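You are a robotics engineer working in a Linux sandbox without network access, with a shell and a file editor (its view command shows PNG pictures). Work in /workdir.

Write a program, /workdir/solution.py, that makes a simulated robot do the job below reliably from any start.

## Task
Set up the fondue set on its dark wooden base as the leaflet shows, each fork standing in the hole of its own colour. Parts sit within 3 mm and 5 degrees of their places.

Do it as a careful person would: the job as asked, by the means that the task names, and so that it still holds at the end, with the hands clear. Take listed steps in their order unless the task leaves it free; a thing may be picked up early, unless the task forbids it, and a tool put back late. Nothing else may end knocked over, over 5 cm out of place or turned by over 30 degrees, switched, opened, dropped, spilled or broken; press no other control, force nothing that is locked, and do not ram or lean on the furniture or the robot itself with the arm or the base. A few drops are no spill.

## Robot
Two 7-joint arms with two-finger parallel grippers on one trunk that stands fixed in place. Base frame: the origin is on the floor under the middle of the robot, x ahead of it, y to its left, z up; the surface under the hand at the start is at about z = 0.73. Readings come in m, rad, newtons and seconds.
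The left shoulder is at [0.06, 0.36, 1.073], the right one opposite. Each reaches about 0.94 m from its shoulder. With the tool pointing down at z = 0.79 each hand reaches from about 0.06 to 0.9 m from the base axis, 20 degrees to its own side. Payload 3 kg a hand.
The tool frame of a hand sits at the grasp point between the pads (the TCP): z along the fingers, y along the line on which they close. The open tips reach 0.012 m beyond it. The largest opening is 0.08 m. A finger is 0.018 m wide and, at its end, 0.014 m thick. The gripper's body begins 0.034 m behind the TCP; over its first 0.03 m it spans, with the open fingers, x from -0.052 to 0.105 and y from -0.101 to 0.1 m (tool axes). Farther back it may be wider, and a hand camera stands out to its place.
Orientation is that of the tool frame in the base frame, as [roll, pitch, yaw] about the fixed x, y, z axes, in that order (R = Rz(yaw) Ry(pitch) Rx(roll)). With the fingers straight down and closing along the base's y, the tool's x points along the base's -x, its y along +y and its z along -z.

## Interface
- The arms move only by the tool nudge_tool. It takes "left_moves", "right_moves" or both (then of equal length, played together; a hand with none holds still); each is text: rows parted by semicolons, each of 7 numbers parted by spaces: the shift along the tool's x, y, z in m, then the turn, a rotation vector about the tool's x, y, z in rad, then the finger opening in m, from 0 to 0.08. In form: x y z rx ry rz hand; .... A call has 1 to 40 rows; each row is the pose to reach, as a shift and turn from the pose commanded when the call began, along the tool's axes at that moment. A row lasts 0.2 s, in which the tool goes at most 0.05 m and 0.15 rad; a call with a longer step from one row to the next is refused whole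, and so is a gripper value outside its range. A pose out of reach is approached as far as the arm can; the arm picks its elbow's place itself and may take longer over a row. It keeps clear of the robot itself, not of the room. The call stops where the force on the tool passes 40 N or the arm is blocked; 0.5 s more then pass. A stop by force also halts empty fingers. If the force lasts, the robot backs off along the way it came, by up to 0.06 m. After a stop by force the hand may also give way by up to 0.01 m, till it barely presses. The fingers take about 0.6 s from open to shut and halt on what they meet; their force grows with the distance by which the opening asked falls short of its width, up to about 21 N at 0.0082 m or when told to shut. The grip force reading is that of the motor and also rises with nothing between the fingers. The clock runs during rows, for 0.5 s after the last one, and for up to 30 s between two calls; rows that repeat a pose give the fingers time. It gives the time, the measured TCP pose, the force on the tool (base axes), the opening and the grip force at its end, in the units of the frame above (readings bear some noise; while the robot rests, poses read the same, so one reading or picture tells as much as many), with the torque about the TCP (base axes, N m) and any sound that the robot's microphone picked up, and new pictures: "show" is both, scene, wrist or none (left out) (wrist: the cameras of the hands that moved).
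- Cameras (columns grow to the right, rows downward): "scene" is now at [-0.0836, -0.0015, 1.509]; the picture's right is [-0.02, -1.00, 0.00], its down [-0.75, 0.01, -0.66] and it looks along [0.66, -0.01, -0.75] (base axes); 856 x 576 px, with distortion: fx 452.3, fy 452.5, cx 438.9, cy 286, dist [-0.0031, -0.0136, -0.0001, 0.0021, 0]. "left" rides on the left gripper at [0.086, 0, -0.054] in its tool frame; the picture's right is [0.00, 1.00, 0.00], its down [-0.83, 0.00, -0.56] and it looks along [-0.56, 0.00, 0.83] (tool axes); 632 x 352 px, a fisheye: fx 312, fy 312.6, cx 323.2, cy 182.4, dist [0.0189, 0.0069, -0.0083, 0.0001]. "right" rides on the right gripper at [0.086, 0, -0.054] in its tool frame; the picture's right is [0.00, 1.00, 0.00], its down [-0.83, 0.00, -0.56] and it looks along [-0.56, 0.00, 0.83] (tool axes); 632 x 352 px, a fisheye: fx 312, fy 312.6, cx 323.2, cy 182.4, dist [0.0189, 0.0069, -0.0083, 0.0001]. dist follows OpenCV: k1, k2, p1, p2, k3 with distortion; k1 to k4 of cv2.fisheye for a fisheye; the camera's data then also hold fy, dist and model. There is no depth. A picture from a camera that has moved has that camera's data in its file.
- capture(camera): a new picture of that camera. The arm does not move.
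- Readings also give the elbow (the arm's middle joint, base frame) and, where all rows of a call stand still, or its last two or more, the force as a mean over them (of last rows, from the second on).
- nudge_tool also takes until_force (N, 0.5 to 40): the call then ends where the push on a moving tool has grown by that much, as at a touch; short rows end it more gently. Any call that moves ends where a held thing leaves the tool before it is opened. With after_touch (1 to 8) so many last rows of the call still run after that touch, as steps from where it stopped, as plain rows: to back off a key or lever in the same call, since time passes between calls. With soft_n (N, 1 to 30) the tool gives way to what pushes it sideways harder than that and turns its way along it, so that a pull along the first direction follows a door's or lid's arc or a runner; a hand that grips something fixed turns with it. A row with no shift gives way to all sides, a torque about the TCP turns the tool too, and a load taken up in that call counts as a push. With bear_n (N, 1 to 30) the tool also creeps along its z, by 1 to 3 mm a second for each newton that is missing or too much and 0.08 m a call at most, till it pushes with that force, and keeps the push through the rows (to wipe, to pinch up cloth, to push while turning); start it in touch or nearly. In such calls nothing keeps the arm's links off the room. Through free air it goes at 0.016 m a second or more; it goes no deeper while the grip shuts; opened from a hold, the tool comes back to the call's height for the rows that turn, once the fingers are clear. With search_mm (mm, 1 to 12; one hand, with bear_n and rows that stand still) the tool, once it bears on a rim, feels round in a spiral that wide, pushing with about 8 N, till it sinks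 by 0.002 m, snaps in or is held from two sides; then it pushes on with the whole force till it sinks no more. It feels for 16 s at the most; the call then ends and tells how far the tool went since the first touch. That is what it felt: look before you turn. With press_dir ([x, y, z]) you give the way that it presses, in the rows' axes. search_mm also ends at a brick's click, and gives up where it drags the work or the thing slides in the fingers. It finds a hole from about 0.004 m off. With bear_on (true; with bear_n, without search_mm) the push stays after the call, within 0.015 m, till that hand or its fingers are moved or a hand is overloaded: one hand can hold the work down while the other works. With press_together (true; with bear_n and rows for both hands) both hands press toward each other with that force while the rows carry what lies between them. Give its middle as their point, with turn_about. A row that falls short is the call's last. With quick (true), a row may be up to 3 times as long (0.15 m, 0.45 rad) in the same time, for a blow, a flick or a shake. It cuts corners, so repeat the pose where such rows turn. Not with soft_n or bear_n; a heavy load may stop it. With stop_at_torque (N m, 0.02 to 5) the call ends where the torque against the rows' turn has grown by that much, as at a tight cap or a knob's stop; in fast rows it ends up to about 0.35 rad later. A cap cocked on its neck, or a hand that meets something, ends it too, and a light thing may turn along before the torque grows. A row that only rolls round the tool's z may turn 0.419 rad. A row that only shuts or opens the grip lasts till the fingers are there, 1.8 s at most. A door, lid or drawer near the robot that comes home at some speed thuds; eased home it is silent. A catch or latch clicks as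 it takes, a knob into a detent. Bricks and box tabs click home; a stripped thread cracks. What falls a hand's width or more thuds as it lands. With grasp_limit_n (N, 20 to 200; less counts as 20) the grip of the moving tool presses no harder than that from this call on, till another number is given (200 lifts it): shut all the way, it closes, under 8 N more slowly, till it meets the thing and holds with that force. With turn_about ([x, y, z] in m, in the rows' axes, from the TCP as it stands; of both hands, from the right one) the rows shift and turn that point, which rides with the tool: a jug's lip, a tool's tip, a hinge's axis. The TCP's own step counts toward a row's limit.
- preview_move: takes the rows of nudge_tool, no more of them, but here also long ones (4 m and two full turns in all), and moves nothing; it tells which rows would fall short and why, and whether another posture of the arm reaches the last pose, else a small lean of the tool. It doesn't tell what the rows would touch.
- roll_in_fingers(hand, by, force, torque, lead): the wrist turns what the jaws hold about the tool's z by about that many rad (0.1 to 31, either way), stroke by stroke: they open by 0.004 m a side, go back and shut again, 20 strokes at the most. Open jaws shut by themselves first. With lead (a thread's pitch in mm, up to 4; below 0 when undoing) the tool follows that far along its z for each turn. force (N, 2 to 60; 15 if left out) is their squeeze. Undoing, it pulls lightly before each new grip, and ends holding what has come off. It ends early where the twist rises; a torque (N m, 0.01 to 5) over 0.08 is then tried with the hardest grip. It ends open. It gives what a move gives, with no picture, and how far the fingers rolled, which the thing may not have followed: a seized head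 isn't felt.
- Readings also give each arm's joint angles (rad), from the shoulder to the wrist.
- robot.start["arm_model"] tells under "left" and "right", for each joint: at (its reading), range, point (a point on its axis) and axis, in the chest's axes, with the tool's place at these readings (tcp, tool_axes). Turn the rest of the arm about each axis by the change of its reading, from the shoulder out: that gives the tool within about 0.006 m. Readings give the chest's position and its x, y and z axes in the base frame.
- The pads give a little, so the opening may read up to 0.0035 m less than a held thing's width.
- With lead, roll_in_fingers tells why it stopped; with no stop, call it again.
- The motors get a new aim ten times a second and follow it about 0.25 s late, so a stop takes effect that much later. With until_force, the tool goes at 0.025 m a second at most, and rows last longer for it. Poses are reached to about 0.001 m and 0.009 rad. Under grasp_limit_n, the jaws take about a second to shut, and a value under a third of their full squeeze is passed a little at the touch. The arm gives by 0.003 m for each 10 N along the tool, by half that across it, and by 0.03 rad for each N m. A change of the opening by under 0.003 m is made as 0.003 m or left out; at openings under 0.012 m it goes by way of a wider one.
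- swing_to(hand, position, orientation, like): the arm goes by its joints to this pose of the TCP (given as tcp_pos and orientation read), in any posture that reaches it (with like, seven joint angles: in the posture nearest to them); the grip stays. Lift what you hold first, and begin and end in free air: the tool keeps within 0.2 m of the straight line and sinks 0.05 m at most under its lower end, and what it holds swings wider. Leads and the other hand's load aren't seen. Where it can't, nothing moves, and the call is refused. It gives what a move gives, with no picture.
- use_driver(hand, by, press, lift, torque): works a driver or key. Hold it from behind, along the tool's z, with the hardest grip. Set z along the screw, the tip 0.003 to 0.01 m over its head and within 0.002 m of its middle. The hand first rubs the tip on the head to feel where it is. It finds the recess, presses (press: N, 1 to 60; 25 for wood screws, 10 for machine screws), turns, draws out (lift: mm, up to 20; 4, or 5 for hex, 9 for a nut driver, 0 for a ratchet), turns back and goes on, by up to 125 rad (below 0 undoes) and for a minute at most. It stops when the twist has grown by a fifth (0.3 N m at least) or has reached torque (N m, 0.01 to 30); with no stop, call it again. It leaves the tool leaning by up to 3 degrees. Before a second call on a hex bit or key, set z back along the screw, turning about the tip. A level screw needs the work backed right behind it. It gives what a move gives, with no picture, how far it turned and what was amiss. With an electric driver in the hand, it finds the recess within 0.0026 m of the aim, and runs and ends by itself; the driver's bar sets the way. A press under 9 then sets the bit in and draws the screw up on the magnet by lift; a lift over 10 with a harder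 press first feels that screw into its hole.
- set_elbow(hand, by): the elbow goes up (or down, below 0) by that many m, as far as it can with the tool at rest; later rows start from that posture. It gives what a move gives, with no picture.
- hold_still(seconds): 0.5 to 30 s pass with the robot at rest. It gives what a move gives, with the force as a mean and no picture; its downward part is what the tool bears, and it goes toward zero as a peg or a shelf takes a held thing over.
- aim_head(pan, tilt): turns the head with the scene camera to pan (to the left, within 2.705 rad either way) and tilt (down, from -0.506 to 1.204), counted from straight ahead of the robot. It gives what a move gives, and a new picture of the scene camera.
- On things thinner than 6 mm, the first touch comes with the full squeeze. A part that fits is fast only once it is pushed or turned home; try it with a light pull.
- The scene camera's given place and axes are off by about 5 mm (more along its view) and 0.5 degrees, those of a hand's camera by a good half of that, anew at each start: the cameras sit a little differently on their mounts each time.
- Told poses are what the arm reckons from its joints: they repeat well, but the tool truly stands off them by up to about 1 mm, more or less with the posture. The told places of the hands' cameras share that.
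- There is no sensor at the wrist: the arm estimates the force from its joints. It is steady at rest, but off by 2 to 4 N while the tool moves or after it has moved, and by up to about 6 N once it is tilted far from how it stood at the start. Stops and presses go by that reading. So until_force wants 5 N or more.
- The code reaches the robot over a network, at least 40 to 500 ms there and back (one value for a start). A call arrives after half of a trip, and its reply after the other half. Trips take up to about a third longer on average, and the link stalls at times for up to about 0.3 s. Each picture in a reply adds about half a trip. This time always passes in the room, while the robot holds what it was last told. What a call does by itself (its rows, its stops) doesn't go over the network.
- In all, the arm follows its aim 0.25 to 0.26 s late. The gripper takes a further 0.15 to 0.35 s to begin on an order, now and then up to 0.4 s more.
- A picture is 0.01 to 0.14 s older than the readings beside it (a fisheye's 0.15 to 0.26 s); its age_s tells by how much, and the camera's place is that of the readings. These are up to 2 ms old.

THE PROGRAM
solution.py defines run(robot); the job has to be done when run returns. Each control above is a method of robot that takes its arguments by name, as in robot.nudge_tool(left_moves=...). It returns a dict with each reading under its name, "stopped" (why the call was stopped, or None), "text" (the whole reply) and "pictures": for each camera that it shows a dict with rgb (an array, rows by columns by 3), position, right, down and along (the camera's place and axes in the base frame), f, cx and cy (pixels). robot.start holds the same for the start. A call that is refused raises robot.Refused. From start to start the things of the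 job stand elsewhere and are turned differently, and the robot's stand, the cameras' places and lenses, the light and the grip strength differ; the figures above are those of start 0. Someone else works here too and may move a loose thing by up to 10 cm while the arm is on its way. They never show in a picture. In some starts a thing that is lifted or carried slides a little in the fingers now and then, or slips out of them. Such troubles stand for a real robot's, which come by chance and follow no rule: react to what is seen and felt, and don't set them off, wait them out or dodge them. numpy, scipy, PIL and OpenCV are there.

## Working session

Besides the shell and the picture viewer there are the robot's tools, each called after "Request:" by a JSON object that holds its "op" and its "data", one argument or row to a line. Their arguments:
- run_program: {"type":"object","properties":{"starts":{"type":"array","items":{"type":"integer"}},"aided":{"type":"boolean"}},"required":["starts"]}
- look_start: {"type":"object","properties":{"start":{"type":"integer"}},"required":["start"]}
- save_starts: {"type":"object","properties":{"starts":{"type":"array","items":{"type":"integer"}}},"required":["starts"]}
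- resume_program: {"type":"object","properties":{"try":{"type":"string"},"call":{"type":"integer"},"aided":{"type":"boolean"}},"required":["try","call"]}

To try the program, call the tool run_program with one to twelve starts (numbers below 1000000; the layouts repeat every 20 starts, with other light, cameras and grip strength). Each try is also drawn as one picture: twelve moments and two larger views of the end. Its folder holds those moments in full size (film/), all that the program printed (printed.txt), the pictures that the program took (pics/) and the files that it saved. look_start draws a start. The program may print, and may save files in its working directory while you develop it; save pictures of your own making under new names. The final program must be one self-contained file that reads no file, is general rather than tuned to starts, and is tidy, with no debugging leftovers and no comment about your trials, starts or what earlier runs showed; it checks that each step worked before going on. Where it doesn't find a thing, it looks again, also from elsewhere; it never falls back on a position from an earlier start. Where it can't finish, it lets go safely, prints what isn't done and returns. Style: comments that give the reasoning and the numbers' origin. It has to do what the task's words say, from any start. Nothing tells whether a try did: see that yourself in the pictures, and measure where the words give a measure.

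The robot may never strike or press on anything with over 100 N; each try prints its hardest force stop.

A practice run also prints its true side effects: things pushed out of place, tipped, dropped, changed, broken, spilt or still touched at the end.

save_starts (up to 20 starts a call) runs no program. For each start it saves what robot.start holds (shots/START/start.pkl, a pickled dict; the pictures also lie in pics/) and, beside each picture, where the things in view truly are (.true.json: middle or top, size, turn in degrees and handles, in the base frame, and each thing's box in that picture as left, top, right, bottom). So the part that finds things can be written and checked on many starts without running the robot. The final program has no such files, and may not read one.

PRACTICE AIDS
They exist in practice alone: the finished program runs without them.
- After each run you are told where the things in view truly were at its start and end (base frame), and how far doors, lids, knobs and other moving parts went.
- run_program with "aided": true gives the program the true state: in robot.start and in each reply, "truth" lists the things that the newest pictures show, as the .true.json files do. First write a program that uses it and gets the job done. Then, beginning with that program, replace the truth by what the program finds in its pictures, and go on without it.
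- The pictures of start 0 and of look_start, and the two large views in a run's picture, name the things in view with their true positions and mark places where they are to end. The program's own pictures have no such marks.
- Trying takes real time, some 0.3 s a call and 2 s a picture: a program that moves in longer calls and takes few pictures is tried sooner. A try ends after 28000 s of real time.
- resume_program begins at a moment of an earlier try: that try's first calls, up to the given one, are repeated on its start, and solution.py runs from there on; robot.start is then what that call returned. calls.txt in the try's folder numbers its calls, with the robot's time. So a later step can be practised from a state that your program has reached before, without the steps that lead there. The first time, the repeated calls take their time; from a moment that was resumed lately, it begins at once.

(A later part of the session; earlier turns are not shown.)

```bash
cd /workdir && cat src/40_table.py
```

```text
# ---------------------------------------------------------------------------------------------
# Finding things, and what is known of the table
# ---------------------------------------------------------------------------------------------

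TABLE_LEVEL = 0.73              # as given; the base's fit then tells it more finely
# How far things may stand from where they are expected, as (three shifts, three turns).
BASE_FROM_AFAR = (0.008, 0.008, 0.008, 0.004, 0.004, 0.015)
BASE_FROM_NEAR = (0.002, 0.002, 0.0015, 0.004, 0.004, 0.006)
IN_SOCKET = (0.003, 0.003, 0.001, 0.02, 0.02, 0.03)
ON_END = (0.008, 0.008, 0.001, 0.01, 0.01, 0)
LYING = (0.005, 0.002, 0.008, 0.03, 0.1, 0)     # x across the rod and level, z along it
LOCATED = (0.002, 0.002, 0.002, 0.01, 0.01, 0)
# What one picture leaves open of a rod's pose, with z along the line of sight and x across the rod.
ONE_SIDED = (0.0015, 0.003, 0.015, 0.2, 0.02, 0.02)
HELD_UP = (0.003, 0.003, 0.003, 0.025, 0.025, 0)
# A lost part may be anywhere this near to where it was last known, and stand on a block.
DOUBT = Solid([(0.0, 0.07, BLOCK_TOP, BLOCK_TOP)]).points(FINE)


def slopes(view, z):
    """The picture redrawn on the height map's cells, as if all that it shows lay at height z:
    for each colour, the slope of its logarithm, as a complex number."""
    pixels = view.project(HeightMap.places(z))
    shade = np.log(view.read(pixels) + 25)
    return (cv2.Sobel(shade, -1, 0, 1) + 1j * cv2.Sobel(shade, -1, 1, 0)) * view.frames(pixels)[..., None]


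def peaks(scores, count):
    """The cells of the highest peaks that stand at least 2 cm apart."""
    cells = np.argwhere((scores >= cv2.dilate(scores, np.ones((17, 17)))) & (scores > 0))
    return [tuple(cell) for cell in cells[np.argsort(-scores[tuple(cells.T)])[:count]]]


def cell_place(cell, z):
    return np.append(HeightMap.ORIGIN + np.multiply(cell, HeightMap.CELL), z)


def roundness(view, circles, level):
    """For each cell, how well the picture's edges run round it on these circles (radius, height
    over `level`)."""
    votes = 0
    for radius, z in circles:
        slope = slopes(view, level + z)
        # Squaring a slope doubles its angle, so it counts the same whichever side is lighter.
        edges = np.sum(slope ** 2, -1) / (np.sum(np.abs(slope) ** 2, -1) + 0.5)
        offsets = grid(*[(radius + 0.008, HeightMap.CELL)] * 2) @ [1, 1j]
        band = np.exp(-0.5 * ((np.abs(offsets) - radius) / 0.002) ** 2)
        ring = band / band.sum() * np.exp(2j * np.angle(offsets))
        votes += (cv2.filter2D(edges.real.astype(np.float32), -1, ring.real)
                  + cv2.filter2D(edges.imag.astype(np.float32), -1, ring.imag))
    return votes


def bars(view, rod, level, where):
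    """The places and directions of the clearest bars of a rod's colour and size at this level,
    among the cells `where`."""
    radius, bottom, top = rod.barrel
    pixels = view.project(HeightMap.places(level))
    likeness = rod.likeness(view.read(pixels)).astype(np.float32)
    offsets = grid(*[((top - bottom) / 2, HeightMap.CELL)] * 2) @ [1, 1j]
    angles, scores = np.radians(np.arange(0, 180, 7.5)), []
    for angle in angles:
        local = offsets * np.exp(-1j * angle)
        strips = [np.exp(-0.5 * ((local.imag - side * (radius + 0.007)) / 0.002) ** 2)
                  * (np.abs(local.real) < 0.4 * (top - bottom)) for side in (0, 1, -1)]
        middle, left, right = (cv2.filter2D(likeness, -1, strip / strip.sum()) for strip in strips)
        scores.append(middle - np.maximum(left, right))
    scores = np.array(scores) * view.frames(pixels) * where
    return [(cell_place(cell, level), heading(angles[np.argmax(scores[:, cell[0], cell[1]])]))
            for cell in peaks(scores.max(0), 12)]


def resting(floor, rod, place, way, eye):
    """The pose in which a rod rests on the floor and looks, from `eye`, as if its barrel were at
    `place` and it pointed along `way`; straight up stands for a rod on end. One picture tells a
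    thin thing's distance and pitch poorly, so each pitch is slid along the line of sight as far as
    it can go, and the lowest of them is kept."""
    radius, bottom, top = rod.barrel
    spine = np.arange(0, rod.height, 0.004)
    radii = np.where((spine >= bottom) & (spine < top), radius, 0.002)
    sight = unit(place - eye)
    slides = place + np.arange(-0.25, 0.1, 0.0005)[:, None, None] * sight
    slides = slides[np.logical_and.accumulate(floor.gap(slides) > 0)]
    across = unit(np.cross(way, sight))
    level = unit(np.cross(across, Z) * (np.cross(across, Z) @ way))
    axes = [Z] if way is Z else [rot(np.radians(pitch) * across) @ level for pitch in np.arange(-75, 76, 2.5)]
    poses = []
    for axis in axes:
        underside = np.outer(spine - rod.barrel_middle[2], axis) - np.outer(radii, Z) * np.hypot(*axis[:2])
        R = upright((0, 0, 0), np.arctan2(axis[1], axis[0]) + np.pi / 2).R @ rot(np.arccos(axis[2]) * X)
        poses += [Pose(middle[0] - R @ rod.barrel_middle, R)
                  for middle in slides[floor.gap(underside + slides) > 0][-1:]]
    return min(poses, key=lambda pose: pose(rod.surface.mean(0))[2], default=Pose(place))


def fit_rod(view, rod, pose, sigma):
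    """Fits a rod that is in no socket, and so may be turned about its barrel's middle."""
    return search([view], rod.outline, Guess(pose, sigma, pose @ Pose(rod.barrel_middle)))


def base_guesses(view):
    """Poses at which six round marks lie like the base's paint rings."""
    level = TABLE_LEVEL + BOARD_THICKNESS
    marks = roundness(view, [(PAINT_RADIUS, BLOCK_TOP), (FORK_HOLE_RADIUS, BLOCK_TOP)], level)
    marks = cv2.dilate(marks, np.ones((3, 3)))
    yaws, scores = np.radians(np.arange(0, 180, 2)), []
    for yaw in yaws:
        steps = np.round(FORK_HOLES @ rot(yaw * Z).T / HeightMap.CELL).astype(int)[:, :2]
        scores.append(sum(np.roll(marks, -step, (0, 1)) for step in steps))
    scores = np.array(scores)
    return [upright(cell_place(cell, level), yaws[np.argmax(scores[:, cell[0], cell[1]])] + end)
            for cell in peaks(scores.max(0), 3) for end in (0, np.pi)]


def find_base(view):
    """The best fit of base and board anywhere in a picture from afar."""
    return max((search([view], base_outline, Guess(pose, [0.006, 0.006, 0.006, 0, 0, 0.02]))
                for pose in base_guesses(view)), key=lambda fit: fit.support)


def find_leaflet(view, base):
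    """The leaflet stands along the side of the board that bears the racks, facing it."""
    side = BOARD[1][1] + LEAFLET_DEPTH + 0.01
    guesses = [Guess(base @ upright((x, side, -BOARD_THICKNESS), np.pi), [0.04, 0.02, 0, 0, 0, 0.05])
               for x in np.linspace(-0.3, 0.3, 7)]
    return max((search([view], leaflet_outline, guess) for guess in guesses),
               key=lambda fit: fit.support * fit.in_view).pose


def fit_round(view, part, pose, shift, tilt):
    """Fits a round part that stands near `pose`. Its turn is sought all round if the picture
    holds the whole of it; else, where one stray edge could pass for its marks, only nearby."""
    def guess(pose, sigma):
        # The top is what shows best, so a tilt is counted about that.
        return Guess(pose, sigma, pose @ Pose(part.height * Z))

    def evidence(pose):
        found, in_sight = part.marks_found(view, pose)
        return found - 0.5 * in_sight           # up to half of them lie on some edge by chance

    fit = search([view], lambda eye: part.unhidden(part.edges(eye), eye),
                 guess(pose, [shift, shift, 0.004, tilt, tilt, 0]))
    if part.period:
        whole = view.frames(view.project(fit.pose(part.skin))).mean() > 0.9
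        span = part.period / 2 if whole else 0.1
        # Steps of 1 mm at its rim, which is two or three pixels in a close view.
        turned = max((spun(fit.pose, turn) for turn in np.arange(-span, span, 0.001 / part.radius)),
                     key=evidence)
        fit = search([view], part.outline, guess(turned, [0.002, 0.002, 0.002, 0.03, 0.03, 0.04]))
    return fit


class Table:
    """The base's pose, and all else relative to it, so that a better look at the base sets the
    rest right as well."""

    def __init__(self, base, leaflet):
        self.base, self.leaflet = base, base.inv() @ leaflet
        self.parts = []
        self.clutter = np.zeros((0, 3))

    def of(self, kind):
        return [part for part in self.parts if isinstance(part, kind)]

    def standing(self, *but):
        return [part for part in self.parts if part.pose is not None and part not in but]

    def screens(self, but=None):
        """What may hide things from a camera, without the part or the FIXTURES looked at."""
        return ([(self.base, FIXTURES)] * (but is not FIXTURES) + [(self.base @ self.leaflet, LEAFLET)]
                + [(self.base @ part.pose, part) for part in self.standing(but)])

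    def heights(self, *but):
        level = self.base.p[2] - BOARD_THICKNESS
        heights = HeightMap(level, HeightMap(level))
        heights.add(self.base(np.concatenate(
            [FIXTURE_SURFACE, self.leaflet(LEAFLET_SURFACE)]
            + [part.pose(part.surface) for part in self.standing(*but)])))
        heights.clutter.add(self.base(np.concatenate(
            [self.clutter] + [DOUBT + part.pose.p + part.height * Z
                              for part in self.standing(*but) if part.lost])))
        return heights

    def beyond_board(self, level):
        """How far each cell of the height map is outside the board."""
        local = self.base.inv()(HeightMap.places(level))[..., :2]
        return np.max(np.maximum(BOARD[0][:2] - local, local - BOARD[1][:2]), -1)

    def note_clutter(self, view):
        """Clear edges round the board that no known thing explains are taken as the rims of
        other things, up to 45 mm high. The wood's grain stays under the threshold."""
        level = self.base.p[2] - BOARD_THICKNESS
        floor = HeightMap.places(level)
        outside = self.beyond_board(level)
        bare = (outside > 0) & (outside < 0.25)
        bare[bare] = view.behind(self.screens()).sees(floor[bare])
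        bare = cv2.erode(bare.astype(np.uint8), np.ones((9, 9))) > 0
        rims = floor[bare & (np.sum(np.abs(slopes(view, level)) ** 2, -1) > 0.5)]
        sight = view.pose.p - rims
        self.clutter = self.base.inv()(np.concatenate(
            [rims + z * sight / sight[:, 2:] for z in (0.015, 0.03, 0.045)]))

    def is_free(self, part, pose):
        """Whether the middle of a part at this pose would be outside all that is known."""
        middle = pose(part.middle)
        bodies = [(Pose(), (*BLOCKS[1][1][:2], DECK)),
                  (self.leaflet, (LEAFLET_HALF, LEAFLET_DEPTH, LEAFLET_HEIGHT))]
        bodies += [(other.pose @ Pose(other.middle), other.middle + 0.7 * other.radius * (X + Y))
                   for other in self.standing(part) if not other.lost]
        return not any(np.all(np.abs(body.inv()(middle)) < half) for body, half in bodies)

    def vacant(self, part):
        """The poses in which a rod could stand in a socket that no other part takes up."""
        return [Pose(socket) for socket in part.sockets
                if all(np.linalg.norm(other.pose.p - socket) > 0.01 for other in self.standing(part))]

    def open_places(self, rod):
        """The few poses in which a rod would lie flat on the board with the most room round it."""
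        heights, spine = self.heights(rod), np.linspace(0, rod.height, 20)[:, None] * Z
        poses = [self.base @ upright(spot + (0, 0.06, rod.barrel[0]), quarter * np.pi / 2)
                 @ Pose(R=rot(np.pi / 2 * X)) @ Pose(-rod.middle)
                 for spot in grid((0.3, 0.025), (0.05, 0.05), (0, 1)).reshape(-1, 3) for quarter in range(4)]
        poses = [pose for pose in poses if heights.gap(pose(spine), 0.03) > 0]
        return sorted(poses, key=lambda pose: -sum(heights.gap(pose(spine), margin)
                                                   for margin in (0.06, 0.1, 0.14)))[:6]

    def measure_rod(self, view, rod, pose):
        # A rod that is in a socket is nearer to its middle than an earlier look can tell.
        socket = rod.socket_at(pose)
        if socket:
            return search([view], rod.outline, Guess(self.base @ socket, IN_SOCKET))
        pose, on_end = self.base @ pose, pose.tilt < UPSET
        if rod.located and not rod.lost:
            return fit_rod(view, rod, pose, LOCATED)
        rested = resting(self.heights(*self.of(Rod)), rod, pose(rod.barrel_middle),
                         Z if on_end else pose.axis, view.pose.p)
        return fit_rod(view, rod, rested, ON_END if on_end else LYING)

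    def locate(self, rod, first, second):
        """Fits a fallen rod to the view in which it was last measured and to one more at once."""
        views, pose = [view.behind(self.screens(rod)) for view in (first, second)], self.base @ rod.pose
        sight = unit(pose(rod.barrel_middle) - first.pose.p)
        across = unit(np.cross(pose.axis, sight))
        frame = Pose(pose(rod.barrel_middle), np.column_stack([across, np.cross(sight, across), sight]))
        fit = search(views, rod.outline, Guess(pose, ONE_SIDED, frame))
        rod.located = self.note(rod, fit if rod.shows(views[0], fit) else None)

    def measure(self, view, part, pose):
        """The fit of a part near a pose in the base's frame, or None if it isn't seen there."""
        view = view.behind(self.screens(part))
        if isinstance(part, Rod):
            fit = self.measure_rod(view, part, pose)
            # Many things look like a fork's handle, so a lost one must show its steel too.
            needed = 0.4 * (part.lost and not part.socket_at(self.base.inv() @ fit.pose))
        else:
            fit = fit_round(view, part, self.base @ pose, 0.005, 0.1)
            # The head camera's word on the turn is only a first guess; a hand's must be sure.
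            needed = 0.6 if view.arm else 0.0
        if part.period and needed:
            found, in_sight = part.marks_found(view, fit.pose)
            if found < needed * max(in_sight, 16):
                return None
        return fit if part.shows(view, fit) else None

    def note(self, part, fit):
        """Takes a part's pose from a fit, or counts it as lost if there is none."""
        part.located &= not part.lost
        part.lost = fit is None
        if fit:
            part.pose = self.base.inv() @ fit.pose
            part.fallen = isinstance(part, Rod) and not part.socket_at(part.pose)
        part.askew |= part.fallen
        return not part.lost

    def round_guesses(self, view, part):
        level = self.base.p[2] + part.stands_at
        return [upright(cell_place(cell, level))
                for cell in peaks(roundness(view, part.circles, level), 8)]

    def rod_guesses(self, view, rod):
        """Poses in which a fallen rod, lying or on end, would look like a bar in the picture. A
        hand camera is trusted with that up to 0.5 m, where the rod is 6 pixels wide."""
        level, eye = self.base.p[2] + rod.barrel[0], view.pose.p
        where = self.beyond_board(level) < 0.35
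        if view.arm:
            where &= np.linalg.norm(HeightMap.places(level) - eye, axis=-1) < 0.5
        floor, guesses = self.heights(*self.of(Rod)), []
        for place, way in bars(view, rod, level, where):
            guesses += [resting(floor, rod, place, end * way, eye) for end in (1, -1)[:1 + bool(rod.period)]]
            # One that stands on end points away from under the camera.
            if abs(unit(np.cross(way, eye - place))[2]) < 0.15:
                guesses.append(resting(floor, rod, place, Z, eye))
        view = view.behind(self.screens(rod))
        return [pose for pose in guesses if view.sees(pose(rod.patch_points)).any()]

    def find(self, view, part, decoys=()):
        """Searches the whole picture for a part, except at the places of things that have already
        passed for it; notes its pose and tells if it is there."""
        guesses = (self.rod_guesses if isinstance(part, Rod) else self.round_guesses)(view, part)
        poses = [self.base.inv() @ guess for guess in guesses] + self.vacant(part)
        fits = [self.measure(view, part, pose) for pose in [part.pose, *poses]
                if pose and self.is_free(part, pose)]
        twins = [(twin, (self.base @ twin.pose).inv()) for twin in self.standing(part)
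                 if type(twin) is type(part) and not twin.lost]

        def is_new(fit):
            # What lies in line with another part of its kind is that part, seen at a wrong depth.
            beyond = 2 * fit.pose(part.patch_points.mean(0)) - view.pose.p
            return (self.is_free(part, self.base.inv() @ fit.pose)
                    and not any(twin.hides(local([beyond]), local(view.pose.p)) for twin, local in twins)
                    and all(np.linalg.norm(fit.pose(part.middle) - decoy) > 0.03 for decoy in decoys))

        fits = [fit for fit in fits if fit and is_new(fit)]
        best = max(fits, key=lambda fit: fit.support * np.sqrt(fit.in_view), default=None)
        return self.note(part, best)
```

```bash
cd /workdir && cat src/50_moves.py; cat dev/harness.py
```

```text
# ---------------------------------------------------------------------------------------------
# Choosing grips, viewpoints and routes
# ---------------------------------------------------------------------------------------------

TURNS = np.radians(np.arange(0, 360, 7.5))
STAND_OFF = 0.07                # from here, over its grip, the camera sees the whole of a part
MOST_LEAN = np.radians(65)      # beyond this, what is said of the posture no longer holds
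MEETING_PLACE = np.array([0.52, 0.0, 1.06])     # in easy reach of both arms, and over everything


def stack(poses):
    return np.array([pose.p for pose in poses]), np.array([pose.R for pose in poses])


class Grips:
    """All grips on a part at one pose, by style and by turn about its axis: whether they are
    possible for an arm (score over 0), and how good they are (merit). With `at_hand`, only those
    count that are right under the hand as it stands."""

    def __init__(self, arm, heights, part, pose, askew=False, side_grips=None, at_hand=False):
        self.arm, self.part, self.pose, self.sideways = arm, part, pose, bool(side_grips)
        # The top of a rod that has had a mishap may be 4 mm further from where it is seen.
        self.opening = part.opening + 0.008 * (askew and isinstance(part, Rod) and not self.sideways)
        turns = [Pose(R=rot(turn * Z)) for turn in TURNS]
        self.local = [[turn @ grip for turn in turns] for grip in side_grips or part.grips()]
        p, R = (np.array(a) for a in zip(*map(stack, self.local)))
        self.allowed = part.can_grip(p, R, askew) | self.sideways
        p, R = self.tools = pose(p), pose.R @ R
        posture = Posture(arm, p + STAND_OFF * Z, R)
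        lean = np.arccos(np.clip(-R[..., 2, 2], -1, 1))
        turn = np.arccos(np.clip((np.sum(R * arm.pose.R, (-1, -2)) - 1) / 2, -1, 1))
        # The hand comes straight down till its tips are 4 mm beyond the top, then along the axis.
        self.along = 0 if self.sideways else part.height - part.grip_height + 0.016
        way = np.minimum(np.linalg.norm((p + self.along * pose.axis - arm.pose.p)[..., :2], axis=-1), 0.1)
        self.score = np.minimum(posture.ease, (MOST_LEAN - lean) / 0.15)
        if at_hand:
            self.score[(way > 0.02) | (turn > 0.2)] = -1
        ok = self.score > 0
        self.score[ok] = np.minimum(self.score[ok], arm.score(
            heights, p[ok], R[ok], self.opening, np.mean(part.widths)))
        # Best are an upright part and hand, little moving, and fingers clear of clutter.
        tips = carried(fingers(self.opening).points(0.007), p, R)
        amid_clutter = np.mean(tips[..., 2] < heights.clutter.within(0.005)[heights.cells(tips)], -1)
        self.merit = (0.15 * self.score - 0.35 * pose.tilt - 0.25 * lean - 0.03 * np.abs(posture.roll)
                      - 0.02 * turn - 0.3 * way - np.sqrt(amid_clutter))

    def avoid(self, points):
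        """Marks down the grips that bring the hand near these points of the other hand. The two
        fingers' tips do come to 11 mm of each other."""
        tree, ok = KDTree(points), self.score > 0
        for skin, ample in ((fingers(self.opening).points(0.007), 0.01), (HAND_SKIN, 0.025)):
            gaps = tree.query(carried(skin, *self.tools)[ok], distance_upper_bound=ample)[0].min(-1)
            self.score[ok] = np.minimum(self.score[ok], 2 * gaps / ample - 1)
        return self


class Transfer:
    """The best way for one arm to take a part from one pose to another with a single grip."""

    def __init__(self, source, target):
        part = self.part = source.part
        self.arm, self.opening, self.sideways = source.arm, source.opening, source.sideways
        self.to_hand_over = False
        turn = TURNS[None, :] - TURNS[:, None]
        fits = np.abs(wrap(turn, part.period)) < 1e-3 if part.period and not self.sideways else True
        score = np.minimum(source.score[:, :, None], target.score[:, None, :])
        score = np.where(source.allowed[:, :, None] & fits, score, -1)
        merit = np.where(score > 0, score + source.merit[:, :, None] + target.merit[:, None, :], -9)
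        best = style, i, j = np.unravel_index(np.argmax(merit), merit.shape)
        self.score, self.merit = score[best], merit[best]
        self.source, self.target = source.pose, spun(target.pose, turn[i, j])
        self.tool = self.source @ source.local[style][i]
        clear = self.tool.shifted(source.along * self.source.axis)
        self.way_in = [clear.shifted((STAND_OFF - source.along) * Z), clear, self.tool]


def best_transfer(pairs):
    return max(itertools.starmap(Transfer, pairs), key=lambda transfer: transfer.merit)


def plan_transfer(sources, arms, heights, target, stages):
    """A transfer by one of these sets of grips straight to the target or, where no grip suits
    both ends well, to that one of the `stages` from which the best second one leads there."""
    def grips(pose):
        return {arm: Grips(arm, heights, sources[0].part, pose) for arm in arms}

    def best(sources, targets):
        return best_transfer((source, targets[source.arm]) for source in sources)

    targets = grips(target)
    plan = best(sources, targets)
    # A second handling has its own risk, so it must gain a third of the ample room.
    worth = plan.score + 0.33
    for stage in stages:
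        if worth > 0.6:
            break
        first = best(sources, grips(stage))
        if first.score > worth:
            second = best(grips(first.target).values(), targets)
            if second.score > worth:
                plan, worth = first, min(first.score, second.score)
    return plan


def plan_sideways(heights, rod, poses, targets, to_hand_over, at_hand):
    """A transfer that takes a rod from the side, as it is at one of these poses, to one of the
    targets, which are listed for each arm."""
    grips = partial(Grips, heights=heights, part=rod, side_grips=rod.side_grips(to_hand_over))
    plan = best_transfer(pair for arm in targets for pair in itertools.product(
        [grips(arm, pose=pose, at_hand=at_hand) for pose in poses],
        [grips(arm, pose=pose) for pose in targets[arm]]))
    plan.to_hand_over = to_hand_over
    return plan


def held_up(arm, rod):
    """Poses in which a rod is held out to the other hand, so tilted that neither has to lean far."""
    turns = [rot(-arm.mirror * np.radians(degrees) * X) for degrees in (45, 60, 75)]
    return [Pose(MEETING_PLACE - R @ rod.middle, R) for R in turns]


def plan_viewpoint(arms, heights, target, distance, slant, facing):
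    """The arm and tool pose whose camera has a free view of a point from this distance, or from
    a little further if need be, and as nearly as may be at this slant from the vertical and
    toward `facing`."""
    R = np.array([tool_turn(yaw, np.radians(lean)) for yaw in TURNS[::2] for lean in range(-30, 31, 15)])
    along = R @ CAMERA_MOUNT.axis
    options = []
    for arm, further in itertools.product(arms, (0, 0.05, 0.1)):
        p = target - (distance + further) * along - R @ CAMERA_MOUNT.p
        sight = target - np.linspace(0.06, distance, 40)[:, None] * along[:, None]
        scores = [arm.score(layer, p, R, FULL_OPENING) for layer in (heights, heights.clutter)]
        score = np.minimum.reduce([*scores, heights.gap(sight, 0.01) / 0.01])
        merit = (score - 0.05 * np.abs(Posture(arm, p, R).roll) - 5 * further
                 - 0.3 * np.linalg.norm(p - arm.pose.p, axis=1)
                 - 0.4 * np.abs(np.arccos(-along[:, 2]) - slant) + np.minimum(along @ facing, 0.4))
        options += [(merit[i], arm, Pose(p[i], R[i])) for i in np.flatnonzero(score > 0.3)]
    if not options:
        raise Trouble("no hand camera can get a view there")
    return max(options, key=lambda option: option[0])[1:]


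def turning(arm, start, goal):
    """The tool's orientation as a function of the share of the way, and the whole angle. The
    lean and the turn about the vertical are blended apart, and the turn goes the way round
    that keeps the last joint within its range."""
    leans, yaws, rolls = [], [], []
    for pose in (start, goal):
        lean, away = swing(-Z, pose.axis), pose.p - arm.shoulder
        leans.append(rotvec(lean))
        yaws.append(Pose(R=lean.T @ pose.R @ DOWN).yaw)
        rolls.append(np.arctan2(away[1], away[0]) - arm.mirror * Posture(arm, pose.p, pose.R).roll)
    lean, turn = leans[1] - leans[0], rolls[1] - rolls[0]
    turn += wrap(yaws[1] - yaws[0] - turn)
    return (lambda t: rot(leans[0] + t * lean) @ rot((yaws[0] + t * turn) * Z) @ DOWN,
            abs(turn) + np.linalg.norm(lean))


def cheapest_way(places, tolls):
    """The rows and columns of the cheapest way over a grid of places, from the middle of its first
    row to the middle of its last. A step costs its length times the toll where it is taken."""
    index = np.arange(tolls.size).reshape(tolls.shape)
    steps = [(index[:-1], index[1:]), (index[:, :-1], index[:, 1:]),
             (index[:-1, :-1], index[1:, 1:]), (index[:-1, 1:], index[1:, :-1])]
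    a, b = (np.concatenate([ends.ravel() for ends in side]) for side in zip(*steps))
    lengths = np.linalg.norm(places.reshape(-1, 3)[a] - places.reshape(-1, 3)[b], axis=1) + 1e-6
    graph = csr_matrix((lengths * (tolls.flat[a] + tolls.flat[b]), (a, b)), (tolls.size,) * 2)
    way, last = ([row[len(row) // 2]] for row in (index[0], index[-1]))
    _, (onward,) = dijkstra(graph, False, last, return_predecessors=True)
    while way[-1:] != last:
        way.append(onward[way[-1]])
    return np.transpose(np.unravel_index(way, tolls.shape))


def plan_route(arm, heights, goal, load=None):
    """Rows that take the tool up, across and down to `goal`, no higher than the things on the
    way demand, and round them where that is shorter. `load` is a held part's skin, in the tool
    frame; it is kept over open ground, where it would do least harm if it fell."""
    start, span = arm.pose, goal.p - arm.pose.p
    orientation, angle = turning(arm, start, goal)
    skin = np.concatenate([HAND_SKIN, fingers(arm.width).points(0.01)] + [load] * (load is not None))

    def clear_poses(shares, offsets):
        """Poses at these shares of the straight way and offsets from it, raised as needed."""
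        p = start.p + shares[..., None] * span + offsets[..., None] * unit(np.cross(Z, span))
        R = np.reshape([orientation(share) for share in shares.flat], (*shares.shape, 3, 3))
        R = np.broadcast_to(R, (*p.shape, 3))
        body, wrist = carried(skin, p, R), Posture(arm, p, R).skin()
        p[..., 2] += np.max([np.maximum(below - layer.gap(points, sideways), 0)
                             for layer, points, (sideways, below) in (
                                 (heights, body, AMPLE_UNDER_WAY), (heights, wrist, AMPLE_WRIST),
                                 (heights.clutter, body, AMPLE_UNDER_WAY))], 0)
        return p, R

    shares = np.linspace(0, 1, int(max(np.linalg.norm(span) / 0.02, angle / 0.15)) + 2)
    offsets = grid((0.24, 0.02)).ravel()
    p, R = clear_poses(shares[:, None], offsets)
    # A climb counts twice, as does a step with the load off the board. One at the end of the
    # arm's reach, or with the load beside something as high as the pot, counts five times.
    ease = Posture(arm, p, R).ease
    tolls = 1 + 4 * (1 - ease) ** 2 + 100 * (ease < -0.2)
    if load is not None:
        under = heights.cells(p + R @ load.mean(0))
        tolls += heights.heights[under] < heights.level + BOARD_THICKNESS / 2
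        tolls += sum(8 * (layer.within(margin)[under] - heights.level)
                     for layer in (heights, heights.clutter) for margin in (0.03, 0.05, 0.08))
    rows, columns = cheapest_way(p * (1, 1, 2), tolls).T
    # The grid's steps are cut in three and their corners rounded off.
    thirds = np.arange(-2, 3 * len(rows)) / 3
    p, R = clear_poses(*(uniform_filter1d(np.interp(thirds, np.arange(len(rows)), values), 5)
                         for values in (shares[rows], offsets[columns])))
    # Each point is as high as its neighbours need, and the way rises and falls just once.
    z = maximum_filter1d(p[:, 2], 5)
    p[:, 2] = np.minimum(np.maximum.accumulate(z), np.maximum.accumulate(z[::-1])[::-1])
    if Posture(arm, p, R).ease.min() < -0.3:
        raise Trouble(f"the {arm.side} arm has no way there within its reach")
    # Rows of 25 mm are an easy pace, at which corners are cut by a few mm only.
    return straight([start, *map(Pose, p, R), goal], 0.025)


# ======================= DEV HARNESS (not part of the final program) =======================
import pickle, time, traceback, json, os
np.set_printoptions(suppress=True, linewidth=220)
_NAMES={'burner cup':Cup,'burner crown':Crown,'stand leg':Leg,'pot ring':Ring,'cheese pot':Pot,'splash collar':Collar,'fondue fork':Fork}
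def _mm(v,n=1): return np.round(np.asarray(v,float)*1e3,n)
def _elbow(r,side):
    a=[a for a in _J.arms if a.side==side][0]; R=Rotation.from_euler('xyz',r[side+'_orientation']).as_matrix(); d=np.array(r[side+'_elbow'])-Posture(a,np.array(r[side+'_tcp_pos']),R).elbow
    return 'e%d/%d'%(np.linalg.norm(d)*1e3,d[2]*1e3)
class _Proxy:
    def __init__(s,robot): s.r=robot; s.start=robot.start; s.Refused=robot.Refused; s.n=0; s.log=[]; s.truth=robot.start.get('truth'); s.save(('start',{},robot.start))
    def save(s,c):
        r=dict(c[2]); r['pictures']={k:dict(p,rgb=cv2.imencode('.png',np.asarray(p['rgb']))[1].tobytes()) for k,p in (r.get('pictures') or {}).items()}
        with open('calls_%02d.pkl'%(s.n//60),'ab') as f: pickle.dump((c[0],c[1],r),f)
    def __getattr__(s,name):
        def call(**k):
            s.n+=1; r=getattr(s.r,name)(**k); s.save((name,k,r))
            if r.get('truth'): s.truth=r['truth']
            s.last=r
            side='left' if 'left_moves' in k else 'right' if 'right_moves' in k else None
            if side:
                o={a:b for a,b in k.items() if 'moves' not in a and a!='press_dir'}
                extra=r['text'] if (r['stopped'] and 'as much as was asked' not in r['stopped']) or 'search_mm' in k or 'out of reach' in r['text'] or 'hear' in r['text'] or 'sound' in r['text'] else ''
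                print('   #%d t%.0f %s rows %d %s -> p %s F %s w %.1f %s %s'%(s.n,r['clock'],side[0].upper(),k[side+'_moves'].count(';')+1,o,_mm(r[side+'_tcp_pos']),np.round(r[side+'_contact_force'],1),r[side+'_gripper_width']*1e3,('TOUCH ' if r['stopped'] else '')+_elbow(r,side),extra[:420].replace('\n',' | ')),flush=True)
            else: print('   #%d %s %s'%(s.n,name,k),flush=True)
            return r
        return call
_P=None;_J=None;_V=[]
def _kind_of(outline): return getattr(outline,'__self__',None)
_search=search
_Q=[None];_MUTE=[False]
def _log(fit,v,k,guess,tag=''):
    name=k.name if k else 'base'; g=guess.at(np.zeros(6)); t=''
    if k and _P.truth:
        c=fit.pose(k.middle); T=[u for u in _P.truth if _NAMES.get(u['name']) is type(k)]
        if T: u=min(T,key=lambda u:np.linalg.norm(c-u['centre'])); t='| vs truth %s tilt %.1f yaw %.1f'%(_mm(c-u['centre']),u['tilt'],u['yaw'])
    if k and k.period: a,b=k.marks_found(v,fit.pose); tag+=' marks %.2f/%d'%(a/max(b,1),b)
    if k and not k.shows(v,fit): tag+=' NOSHOW'
    print('      fit[%d] %s sup %.2f view %.2f p %s d %s tilt %.1f yaw %.1f%s %s'%(len(_V),name,fit.support,fit.in_view,_mm(fit.pose.p),_mm(fit.pose.p-g.p),np.degrees(fit.pose.tilt),np.degrees(fit.pose.yaw),tag,t),flush=True)
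    _V.append(0); pickle.dump(dict(call=_P.n,name=name,tint=getattr(k,'tint',None),askew=getattr(k,'askew',False),held=k is not None and k.pose is None,gR=k.gripped.R if k and k.gripped else None,support=fit.support,pose=(fit.pose.p,fit.pose.R),guess=(g.p,g.R),sigma=guess.sigma,frame=(guess.frame.p,guess.frame.R),cam=(v.pose.p,v.pose.R),screens=[(p.p,p.R,so.tubes,so.boxes) for p,so in v.screens]),_FF); _FF.flush()
def search(views,outline,guess):
    fit=_search(views,outline,guess); v=views[0]; k=_kind_of(outline)
    if v.fisheye and (k or outline is base_marks):
        if _Q[0] is not None: _Q[0].append((fit,v,k,guess))
        else: _log(fit,v,k,guess)
    return fit
_fr=fit_round
def fit_round(view,part,pose,*a):
    old,_Q[0]=_Q[0],[]
    try: fit=_fr(view,part,pose,*a)
    finally: _Q[0]=old
    if view.fisheye and old is None: _log(fit,view,part,Guess(pose,np.ones(6)))
    return fit
_sh=Job.see_held
def _see(s,arm,view,part,**k):
    _Q[0]=q=[]; old=part.in_hand
    try: _sh(s,arm,view,part,**k)
    finally: _Q[0]=None
    pose=arm.pose@part.in_hand; b=max(q,key=lambda f:f[0].merit)[0]
    _log(rate(view,part.outline,pose),view,part,Guess(arm.pose@old,np.ones(6)),' %s tcp %s best %.2f %s'%('kept' if part.in_hand is old else 'held',_mm(part.in_hand.inv().p),b.support,_mm(b.pose.p-pose.p)))
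Job.see_held=_see
_plan=Job.plan
def _show(pl,tag): print('   %s %s %s score %.2f merit %.2f lean %.0f%s grip %s target %s'%(tag,pl.part.name,pl.arm.side,pl.score,pl.merit,np.degrees(np.arccos(-pl.tool.axis[2])),' HANDOVER' if pl.to_hand_over else ' LAY' if pl.sideways else '',_mm((pl.source.inv()@pl.tool).p,0),_mm((_J.table.base.inv()@pl.target).p,0)))
def _pl(s,*a,**k): pl=_plan(s,*a,**k); _show(pl,'plan'); return pl
Job.plan=_pl
_grasp=Job.grasp
def _gr(s,pl): _show(pl,'GRASP'); _grasp(s,pl)
Job.grasp=_gr
_find=Table.find
def _fi(s,view,part,*a):
    _Q[0]=[]; t=time.process_time(); _MUTE[0]=True
    try: ok=_find(s,view,part,*a)
    finally: _Q[0]=None; _MUTE[0]=False
    print('   find %s %s %.0fs'%(part.name,ok,time.process_time()-t))
    if ok:
        v=view.behind(s.screens(part)); g=Guess(s.base@part.pose,np.full(6,1e-5)); _log(refine([v],part.outline,g,reaches=(1.5,)),v,part,g,' FOUND')
    return ok
Table.find=_fi
_ff=fit_rod
def fit_rod(view,part,pose,sg):
    old,_Q[0]=_Q[0],[]
    try: fit=_ff(view,part,pose,sg)
    finally: _Q[0]=old
    if old is None: _log(fit,view,part,Guess(pose,np.ones(6)),' loose')
    return fit
# ---- practice drops: OPTS['drop'] maps a part's name to the shares of its carries at which the fingers open
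_COUNT={}
_follow=Arm.follow
_insert=Job.insert
_DROP=[None]
def _ins(s,arm,part,target):
    q=OPTS.get('drop',{}).get(part.name,[]); n=_COUNT.get(part.name,0)
    if not part.fallen and not getattr(part,'tried_drop',0):
        part.tried_drop=1
        _COUNT[part.name]=n+1
        if n<len(q) and q[n] is not None: _DROP[0]=q[n]
    _insert(s,arm,part,target)
def _fo(arm,route):
    if _DROP[0] is None or arm.opening: return _follow(arm,route)
    share,_DROP[0]=_DROP[0],None; k=max(int(share*len(route)),1); arm.run(route[:k]); w=arm.width
    arm.opening=min(w+.014,.08); arm.run(straight([arm.pose,route[min(k+1,len(route)-1)]],.012)+[route[min(k+1,len(route)-1)]]*2); arm.set_opening(0.0)
    print('PRACTICE DROP'); raise Trouble('practice drop')
Job.insert=_ins; Arm.follow=_fo
_lay=Job.lay_out_steps
def _l(s):
    _lay(s)
    if OPTS.get('only'): s.steps=[p for i,p in enumerate(s.steps) if i in OPTS['only']]
Job.lay_out_steps=_l
def _pz(p): return None if p is None else (p.p,p.R)
def _zp(p): return None if p is None else Pose(*p)
_carry=Job.carry
def _ca(s,part):
    T=s.table; ix=T.parts.index
    pickle.dump(dict(base=_pz(T.base),leaflet=_pz(T.leaflet),clutter=T.clutter,head=_pz(s.head_error),arms=[(_pz(a.mount_error),a.opening) for a in s.arms],steps=[ix(p) for p in s.steps],
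        parts=[dict(kind=type(p).__name__,pose=_pz(p.pose),seat=_pz(p.seat),tint=getattr(p,'tint',None),allowed=p.allowed,lost=p.lost,fallen=p.fallen,askew=p.askew,rests=[ix(q) for q in p.rests_on]) for p in T.parts]),open('state_%03d.pkl'%_P.n,'wb'))
    _carry(s,part)
Job.carry=_ca
def _restore(s,path):
    d=pickle.load(open(path,'rb')); T=s.table=Table(_zp(d['base']),Pose()); T.leaflet=_zp(d['leaflet']); T.clutter=d['clutter']; s.head_error=_zp(d['head'])
    for a,(m,o) in zip(s.arms,d['arms']): a.mount_error=_zp(m); a.opening=o
    T.parts=[globals()[q['kind']](_zp(q['pose'])) for q in d['parts']]
    for p,q in zip(T.parts,d['parts']): p.seat=_zp(q['seat']); p.tint=q['tint']; p.allowed=q['allowed']; p.lost=q['lost']; p.fallen=q['fallen']; p.askew=q.get('askew',False); p.rests_on=[T.parts[i] for i in q['rests']]
    s.steps=[T.parts[i] for i in d['steps']]
if OPTS.get('state'):
    def _w(s):
        _restore(s,OPTS['state'])
        for p in s.steps[:OPTS.get('upto',14)]:
            try: s.assemble([p])
            except Trouble as t: print('GAVE UP',t)
    Job.work=_w
elif OPTS.get('goon'):
    _asm=Job.assemble
    def _a(s,steps):
        if steps is not s.steps: return _asm(s,steps)
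        for p in steps:
            try: _asm(s,[p])
            except Trouble as t: print('GAVE UP',t)
    Job.assemble=_a
elif OPTS.get('only'):
    def _w(s):
        s.survey(); s.lay_out_steps(); s.assemble(s.steps)
    Job.work=_w
def _trace(name):
    f=getattr(Job,name)
    def g(s,*a,**k):
        print('%s %s'%(name.upper(),' '.join(x.name for x in a if isinstance(x,Part))),flush=True); r=f(s,*a,**k)
        if name in('carry',):
            p=[x for x in a if isinstance(x,Part)][0]
            if p.pose is not None and p.seat is not None: o=p.seat.inv()@p.pose; print('   => %s off %s tilt %.1f yaw %.1f misfit %s'%(p.name,_mm(o(p.middle)-p.middle),np.degrees(o.tilt),np.degrees(o.yaw),round(p.misfit,2)))
        return r
    setattr(Job,name,g)
for _n in('survey','seek','assign_forks','hand_over','insert','carry','review','stand'):
    if hasattr(Job,_n): _trace(_n)
_init=Job.__init__
def _i(s,r):
    global _J; _J=s; _init(s,r)
Job.__init__=_i
_cal=Arm.calibrate
def _c(s): _cal(s); print('   calib',s.side,'%.2f'%s.mount_support,_mm(s.mount_error.p),np.round(rotvec(s.mount_error.R),4))
Arm.calibrate=_c
_T=[]
def _ti(s,*a): Exception.__init__(s,*a); _T.append('#%d %s'%(_P.n,'SLIP' if 'left the tool' in str(a[0])[:90] else str(a[0])[:48]))
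Trouble.__init__=_ti
_run=run
def run(robot):
    global _P,_FF
    import sys; out=sys.stdout; sys.stdout=open('log.txt','w')
    _P=_Proxy(robot); _FF=open('fits.pkl','wb'); t=time.time(); tb=''
    try: _run(_P)
    except Exception: tb=traceback.format_exc(); print(tb)
    print('END calls %d real %.0f s cpu %.0f s'%(_P.n,time.time()-t,time.process_time()))
    sys.stdout.close(); sys.stdout=out
    print(tb[-700:],'TROUBLES',', '.join(_T),'misfits',' '.join('%s%.1f'%(p.name[:2],p.misfit) for p in _J.steps),[l for l in open('log.txt') if l.startswith('Not done')])
```

```bash
cd /workdir && cat src/20_space.py
```

```text
# ---------------------------------------------------------------------------------------------
# The hands, and the room that they need
# ---------------------------------------------------------------------------------------------

def fingers(opening):
    """Pad, slanted shank and root of both fingers, in the tool frame."""
    half = opening / 2
    left = [((-0.009, half, -0.012), (0.009, half + 0.014, 0.012)),
            ((-0.010, half + 0.002, -0.021), (0.010, half + 0.021, -0.012)),
            ((-0.010, half + 0.008, -0.034), (0.010, half + 0.027, -0.021))]
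    return Solid(boxes=left + [((a[0], -b[1], a[2]), (b[0], -a[1], b[2])) for a, b in left])


def pad_outline(opening):
    """Edges of the black pads and of their white shanks, as the hand camera sees them. The sizes
    were fitted to pictures of many cameras, whose mounts' errors average out."""
    front, top, tip, seam, back = 0.00875, -0.00595, 0.009, 0.0092, 0.0141
    pieces = []
    for mirror in ((1, 1, 1), (1, -1, 1)):
        for a, b, outward, contrast, count in (
                ((front, seam, top + 0.002), (front, seam, tip - 0.002), Y, DARK_INSIDE, 14),
                ((0.007, seam - 0.001, top), (-0.007, seam - 0.001, top), Y, DARK_INSIDE, 10),
                ((front, 0.001, tip), (front, seam - 0.001, tip), Z, DARK_INSIDE, 8),
                ((front, seam + 0.001, tip), (front, back - 0.001, tip), Z, ANY, 3),
                ((front, 0.002, top), (front, seam - 0.001, top), -Z, ANY, 6),
                ((front, back, top + 0.004), (front, back, tip - 0.002), Y, ANY, 10)):
            a, b = (np.add(p, opening / 2 * Y) * mirror for p in (a, b))
            pieces.append(line(a, b, outward * mirror, contrast, count))
    return Edges.join(pieces)


# The hand in its tool frame, measured in side views: the body; then the box on its back, the
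# camera, its strut, and the arm's last link.
PALM = ((-0.024, -0.103, -0.112), (0.024, 0.103, -0.034))
HAND = Solid([(0.046, 0.046, -0.20, -0.107)],
             [PALM, ((-0.053, -0.018, -0.082), (-0.025, 0.018, -0.040)),
              ((0.078, -0.017, -0.082), (0.112, 0.017, -0.046)),
              ((0.024, -0.007, -0.098), (0.078, 0.007, -0.070))])
HAND_SKIN = HAND.points(0.014)
# The hand camera's nominal place on the tool: it looks 34.2 degrees back toward the fingers.
CAMERA_MOUNT = Pose((0.086, 0, -0.054), rot(-0.5971 * Y) @ rot(np.pi / 2 * Z))

# The clearance that is ample, (sideways, below). The wrist's is large because the arm picks its
# elbow's place itself, which moves the wrist by a few cm.
AMPLE_FINGERS, AMPLE_HAND, AMPLE_WRIST = (0.0075, 0.003), (0.02, 0.012), (0.04, 0.04)
AMPLE_UNDER_WAY = (0.015, 0.015)


class HeightMap:
    """How high the things on the table stand at each place. The hand always comes from above,
    so whatever is under a thing's top counts as solid. `clutter` is a second such map, of things
    whose heights are only guessed."""

    CELL = 0.0025
    ORIGIN = np.array([0.0, -1.0])
    SHAPE = (520, 800)

    def __init__(self, level, clutter=None):
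        self.level, self.heights = level, np.full(self.SHAPE, level, np.float32)
        self.clutter = clutter or self
        self.grown = {}

    @classmethod
    def places(cls, z):
        xy = np.moveaxis(np.indices(cls.SHAPE), 0, -1) * cls.CELL + cls.ORIGIN
        return np.dstack([xy, np.full(cls.SHAPE, z)])

    @classmethod
    def cells(cls, points):
        return tuple(np.clip(((points[..., i] - float(cls.ORIGIN[i])) / cls.CELL + 0.5)
                             .astype(np.int32), 0, cls.SHAPE[i] - 1) for i in range(2))

    def add(self, points):
        """Raises the map to these surface points, which lie closer together than its cells."""
        np.maximum.at(self.heights, self.cells(points), points[:, 2].astype(np.float32))
        self.grown = {}

    def within(self, margin):
        """The map of the greatest heights within `margin`."""
        radius = int(round(margin / self.CELL))
        if radius not in self.grown:
            disc = cv2.getStructuringElement(cv2.MORPH_ELLIPSE, (2 * radius + 1,) * 2)
            self.grown[radius] = cv2.dilate(self.heights, disc)
        return self.grown[radius]

    def gap(self, points, margin=0.0):
        """How far each set of points (..., n, 3) stands above everything within `margin`."""
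        return np.min(points[..., 2] - self.within(margin)[self.cells(points)], -1)

    def room(self, points, ample):
        """Clearance of each set of points as a share of `ample`: 1 at most, and below 0 where
        they are inside something."""
        cells, (sideways, below) = self.cells(points), ample
        gaps = {share: np.min(points[..., 2] - self.within(share * sideways)[cells], -1)
                for share in (0.33, 0.67, 1.0)}
        return np.max([np.minimum(share, gap / below) for share, gap in gaps.items()], 0)


# ---------------------------------------------------------------------------------------------
# The arms
# ---------------------------------------------------------------------------------------------

DOWN = np.diag([-1.0, 1.0, -1.0])
FULL_OPENING = 0.08
# Lengths from the arm model: TCP to the wrist's level, the wrist's sideways step, shoulder to
# elbow, elbow to wrist, and the angle by which the forearm's axis misses the elbow.
WRIST_BACK, WRIST_STEP, UPPER_ARM, FOREARM, FOREARM_SKEW = 0.207, 0.088, 0.3266, 0.3928, 0.2116
LONGEST_REACH = 0.708           # 11 mm short of the stretched arm
# Wrist and forearm, as the head camera shows them, are covered by balls of 52 mm radius. Their
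# centres: (along the wrist's hinge toward the other arm, back along the forearm).
WRIST_BALLS = ((0, 0), (0.04, 0), (0.08, 0), (0.075, 0.06), (0.055, 0.12), (0.02, 0.18), (0, 0.24))
WRIST_DOME = 0.052 * np.concatenate([ring_points(np.sin(t), -np.cos(t), count)
                                     for t, count in ((0, 1), (0.5, 6), (1.0, 10), (1.5, 12))])


def tool_turn(yaw, lean=0.0):
    """Fingers down, camera behind them when seen along `yaw`; lean tips them away from it."""
    return rot(yaw * Z) @ rot(-lean * Y) @ DOWN


class Posture:
    """Where wrist and forearm stand for tool poses (p, R), with the elbow up."""

    def __init__(self, arm, p, R):
        z = R[..., 2]
        hub = p - WRIST_BACK * z
        outward = unit((hub - arm.shoulder) * [1, 1, 0])
        forearm = unit(outward - 0.5 * Z)
        for _ in range(4):
            step = unit(forearm - np.sum(forearm * z, -1, keepdims=True) * z)
            wrist = hub - WRIST_STEP * step
            reach = np.linalg.norm(wrist - arm.shoulder, axis=-1, keepdims=True)
            ahead = (wrist - arm.shoulder) / reach
            up = unit(Z - ahead[..., 2:] * ahead)
            cosine = (FOREARM ** 2 + reach ** 2 - UPPER_ARM ** 2) / (2 * FOREARM * reach)
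            slope = np.arccos(np.clip(cosine, -1, 1)) + FOREARM_SKEW
            forearm = np.cos(slope) * ahead - np.sin(slope) * up
        self.wrist, self.forearm, self.reach = wrist, forearm, reach[..., 0]
        slope -= FOREARM_SKEW
        self.elbow = wrist - FOREARM * (np.cos(slope) * ahead - np.sin(slope) * up)
        self.hinge = -arm.mirror * np.cross(z, step)
        bend = (np.arccos(np.clip(np.sum(forearm * z, -1), -1, 1))
                * np.sign(np.sum(step * outward, -1)))
        # The last joint reads 0 with the camera toward the wrist; the two arms are mirrored.
        roll = arm.mirror * np.arctan2(np.sum(step * R[..., 1], -1), -np.sum(step * R[..., 0], -1))
        middle, half_range = np.mean(arm.roll_range), np.ptp(arm.roll_range) / 2
        self.roll = middle + wrap(roll - middle)
        # 1 is comfortable and 0 the limit: of the arm's length, of folding it (0.26 m), of the
        # wrist coming straight (its two rolls then line up), and of the last joint's range.
        self.ease = np.minimum.reduce([
            (LONGEST_REACH - self.reach) / 0.03, (self.reach - 0.26) / 0.04,
            (bend - 0.25) / 0.2, (half_range - 0.25 - np.abs(self.roll - middle)) / 0.2,
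            np.ones_like(self.reach)])

    def skin(self):
        """Points on the underside of the wrist and of the forearm's last 0.24 m."""
        centres = [self.wrist + a * self.hinge - b * self.forearm for a, b in WRIST_BALLS]
        points = np.stack(centres, -2)[..., None, :] + WRIST_DOME
        return points.reshape(*self.reach.shape, len(centres) * len(WRIST_DOME), 3).astype(np.float32)


def straight(poses, stride):
    """Rows that lead from pose to pose in even steps of at most `stride` m, or 5 rad for each m
    of it."""
    efforts = np.cumsum([0] + [max(np.linalg.norm(b.p - a.p), 1e-9,
                                   np.linalg.norm(rotvec(a.R.T @ b.R)) / 5) / stride
                               for a, b in zip(poses, poses[1:])])
    marks = np.interp(np.linspace(0, efforts[-1], int(efforts[-1]) + 2)[1:-1], efforts,
                      np.arange(len(poses)))
    return [poses[int(mark)].toward(poses[int(mark) + 1], mark % 1) for mark in marks] + [poses[-1]]


class Trouble(Exception):
    """Something did not go as planned; the text says what."""


class Arm:
    """One arm with its hand camera. Every move is reckoned from the measured pose, so that the
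    small steady gap between that and the commanded one drops out."""

    def __init__(self, robot, side):
        self.robot, self.side = robot, side
        self.mirror = -1 if side == "left" else 1
        start = robot.start
        model = start["arm_model"][side]
        self.shoulder = np.add(start["chest position"], model["point"][0])
        self.roll_range = model["range"][6]
        self.take_readings(start)
        self.opening = FULL_OPENING
        self.mount_error, self.mount_support = Pose(), 0.0

    def take_readings(self, reply):
        self.reply = reply
        angles = reply[self.side + "_orientation"]
        self.pose = Pose(reply[self.side + "_tcp_pos"],
                         Rotation.from_euler("xyz", angles).as_matrix())
        self.width = reply[self.side + "_gripper_width"]

    def run(self, poses, show=False, **options):
        """Plays these poses as rows. Tells whether a touch that was asked for ended them."""
        origin = self.pose
        while poses:
            steps = [origin.inv() @ pose for pose in poses[:40]]
            turns = [rotvec(step.R) for step in steps]
            # A rotation vector flips at half a turn, so a call ends well before that.
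            count = next((i for i, t in enumerate(turns) if np.linalg.norm(t) > 2.6), len(turns))
            rows = [" ".join(f"{v:.6f}" for v in (*step.p, *turn, self.opening))
                    for step, turn in zip(steps[:count], turns)]
            if show and count == len(poses):
                options["show"] = "wrist"
            try:
                reply = self.robot.nudge_tool(**{self.side + "_moves": ";".join(rows)}, **options)
            except self.robot.Refused as refusal:
                raise Trouble(f"a move was refused: {refusal}") from refusal
            self.take_readings(reply)
            stopped = reply["stopped"] or ""
            if "as much as was asked" in stopped or "it sank" in stopped:
                return True
            if stopped or "out of reach" in reply["text"]:
                raise Trouble(stopped or f"the {self.side} arm fell short")
            origin, poses = poses[count - 1], poses[count:]
        return False

    def glide(self, goal, stride=0.015, show=False, **options):
        """A straight move at `stride` m a row. The arm follows 0.25 s late and a picture is as
        much older again, so two rows that stand still come before one."""
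        return self.run(straight([self.pose, goal], stride) + [goal] * (2 * show), show, **options)

    def follow(self, route):
        """Plays a route and gives the view from its end."""
        self.run(route + route[-1:] * 2, show=True)
        return self.view()

    def set_opening(self, opening):
        if opening != self.opening:
            self.opening = opening
            self.run([self.pose] * 3)

    def raise_elbow(self):
        """The elbow can sink over many moves. From 2 cm on, that takes the wrist further from its
        reckoned place than the clearance allows for."""
        lack = Posture(self, self.pose.p, self.pose.R).elbow[2] - self.reply[self.side + "_elbow"][2]
        if lack > 0.02:
            with suppress(self.robot.Refused):
                self.take_readings(self.robot.set_elbow(hand=self.side, by=float(lack)))

    @property
    def twisted(self):
        """Passing over the shoulder can leave its two rolls half a turn from where they belong,
        and so against their limits."""
        return abs(self.reply[self.side + "_joint angles"][2]) > np.pi / 2

    def straighten(self, like):
        """Takes up the posture nearest to these joint angles, if the elbow has strayed."""
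        reckoned = Posture(self, self.pose.p, self.pose.R).elbow
        if self.twisted or np.linalg.norm(reckoned - self.reply[self.side + "_elbow"]) > 0.05:
            with suppress(self.robot.Refused):
                self.take_readings(self.robot.swing_to(
                    hand=self.side, position=list(self.reply[self.side + "_tcp_pos"]),
                    orientation=list(self.reply[self.side + "_orientation"]), like=like))

    def is_near(self, goal):
        off = self.pose.inv() @ goal
        return np.linalg.norm(off.p) < 0.02 and np.linalg.norm(rotvec(off.R)) < 0.2

    def holds(self, part):
        return self.opening == 0 and part.widths[0] < self.width < part.widths[1]

    def view(self):
        """The hand camera's picture, from the last reply if it came with one."""
        picture = self.reply.get("pictures", {}).get(self.side)
        if picture is None:
            picture = self.robot.capture(camera=self.side)["pictures"][self.side]
        view = View(picture)
        self.pose = view.pose @ CAMERA_MOUNT.inv()
        view.pose, view.arm = view.pose @ self.mount_error, self
        view.screens = [(self.pose, fingers(self.width)), (self.pose, Solid(boxes=[PALM]))]
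        return view

    def calibrate(self):
        """Finds how the camera sits on its mount from where it sees the wide open fingers, whose
        place is known. The try in which most of their outline agreed is kept."""
        view, pads = self.view(), pad_outline(self.width)
        view.pose, view.screens = CAMERA_MOUNT, []
        # The mount is off by some 3 mm and 0.25 degrees, and more along the line of sight.
        guess = Guess(Pose(), [0.003, 0.003, 0.004, 0.004, 0.004, 0.004], CAMERA_MOUNT)
        fit = search([view], lambda eye: pads, guess)
        if fit.support > self.mount_support:
            self.mount_error = CAMERA_MOUNT.inv() @ fit.pose.inv() @ CAMERA_MOUNT
            self.mount_support = fit.support

    def score(self, heights, p, R, *openings):
        """How well the arm can stand at many tool poses: the least of its ease and of the
        clearances of fingers (at these openings), hand and wrist, each 1 where ample."""
        score = Posture(self, p, R).ease
        for skin, ample in (*((fingers(opening).points(0.007), AMPLE_FINGERS) for opening in openings),
                            (HAND_SKIN, AMPLE_HAND), (None, AMPLE_WRIST)):
            ok = score > 0
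            points = Posture(self, p[ok], R[ok]).skin() if skin is None else carried(skin, p[ok], R[ok])
            score[ok] = np.minimum(score[ok], heights.room(points, ample))
        return score
```

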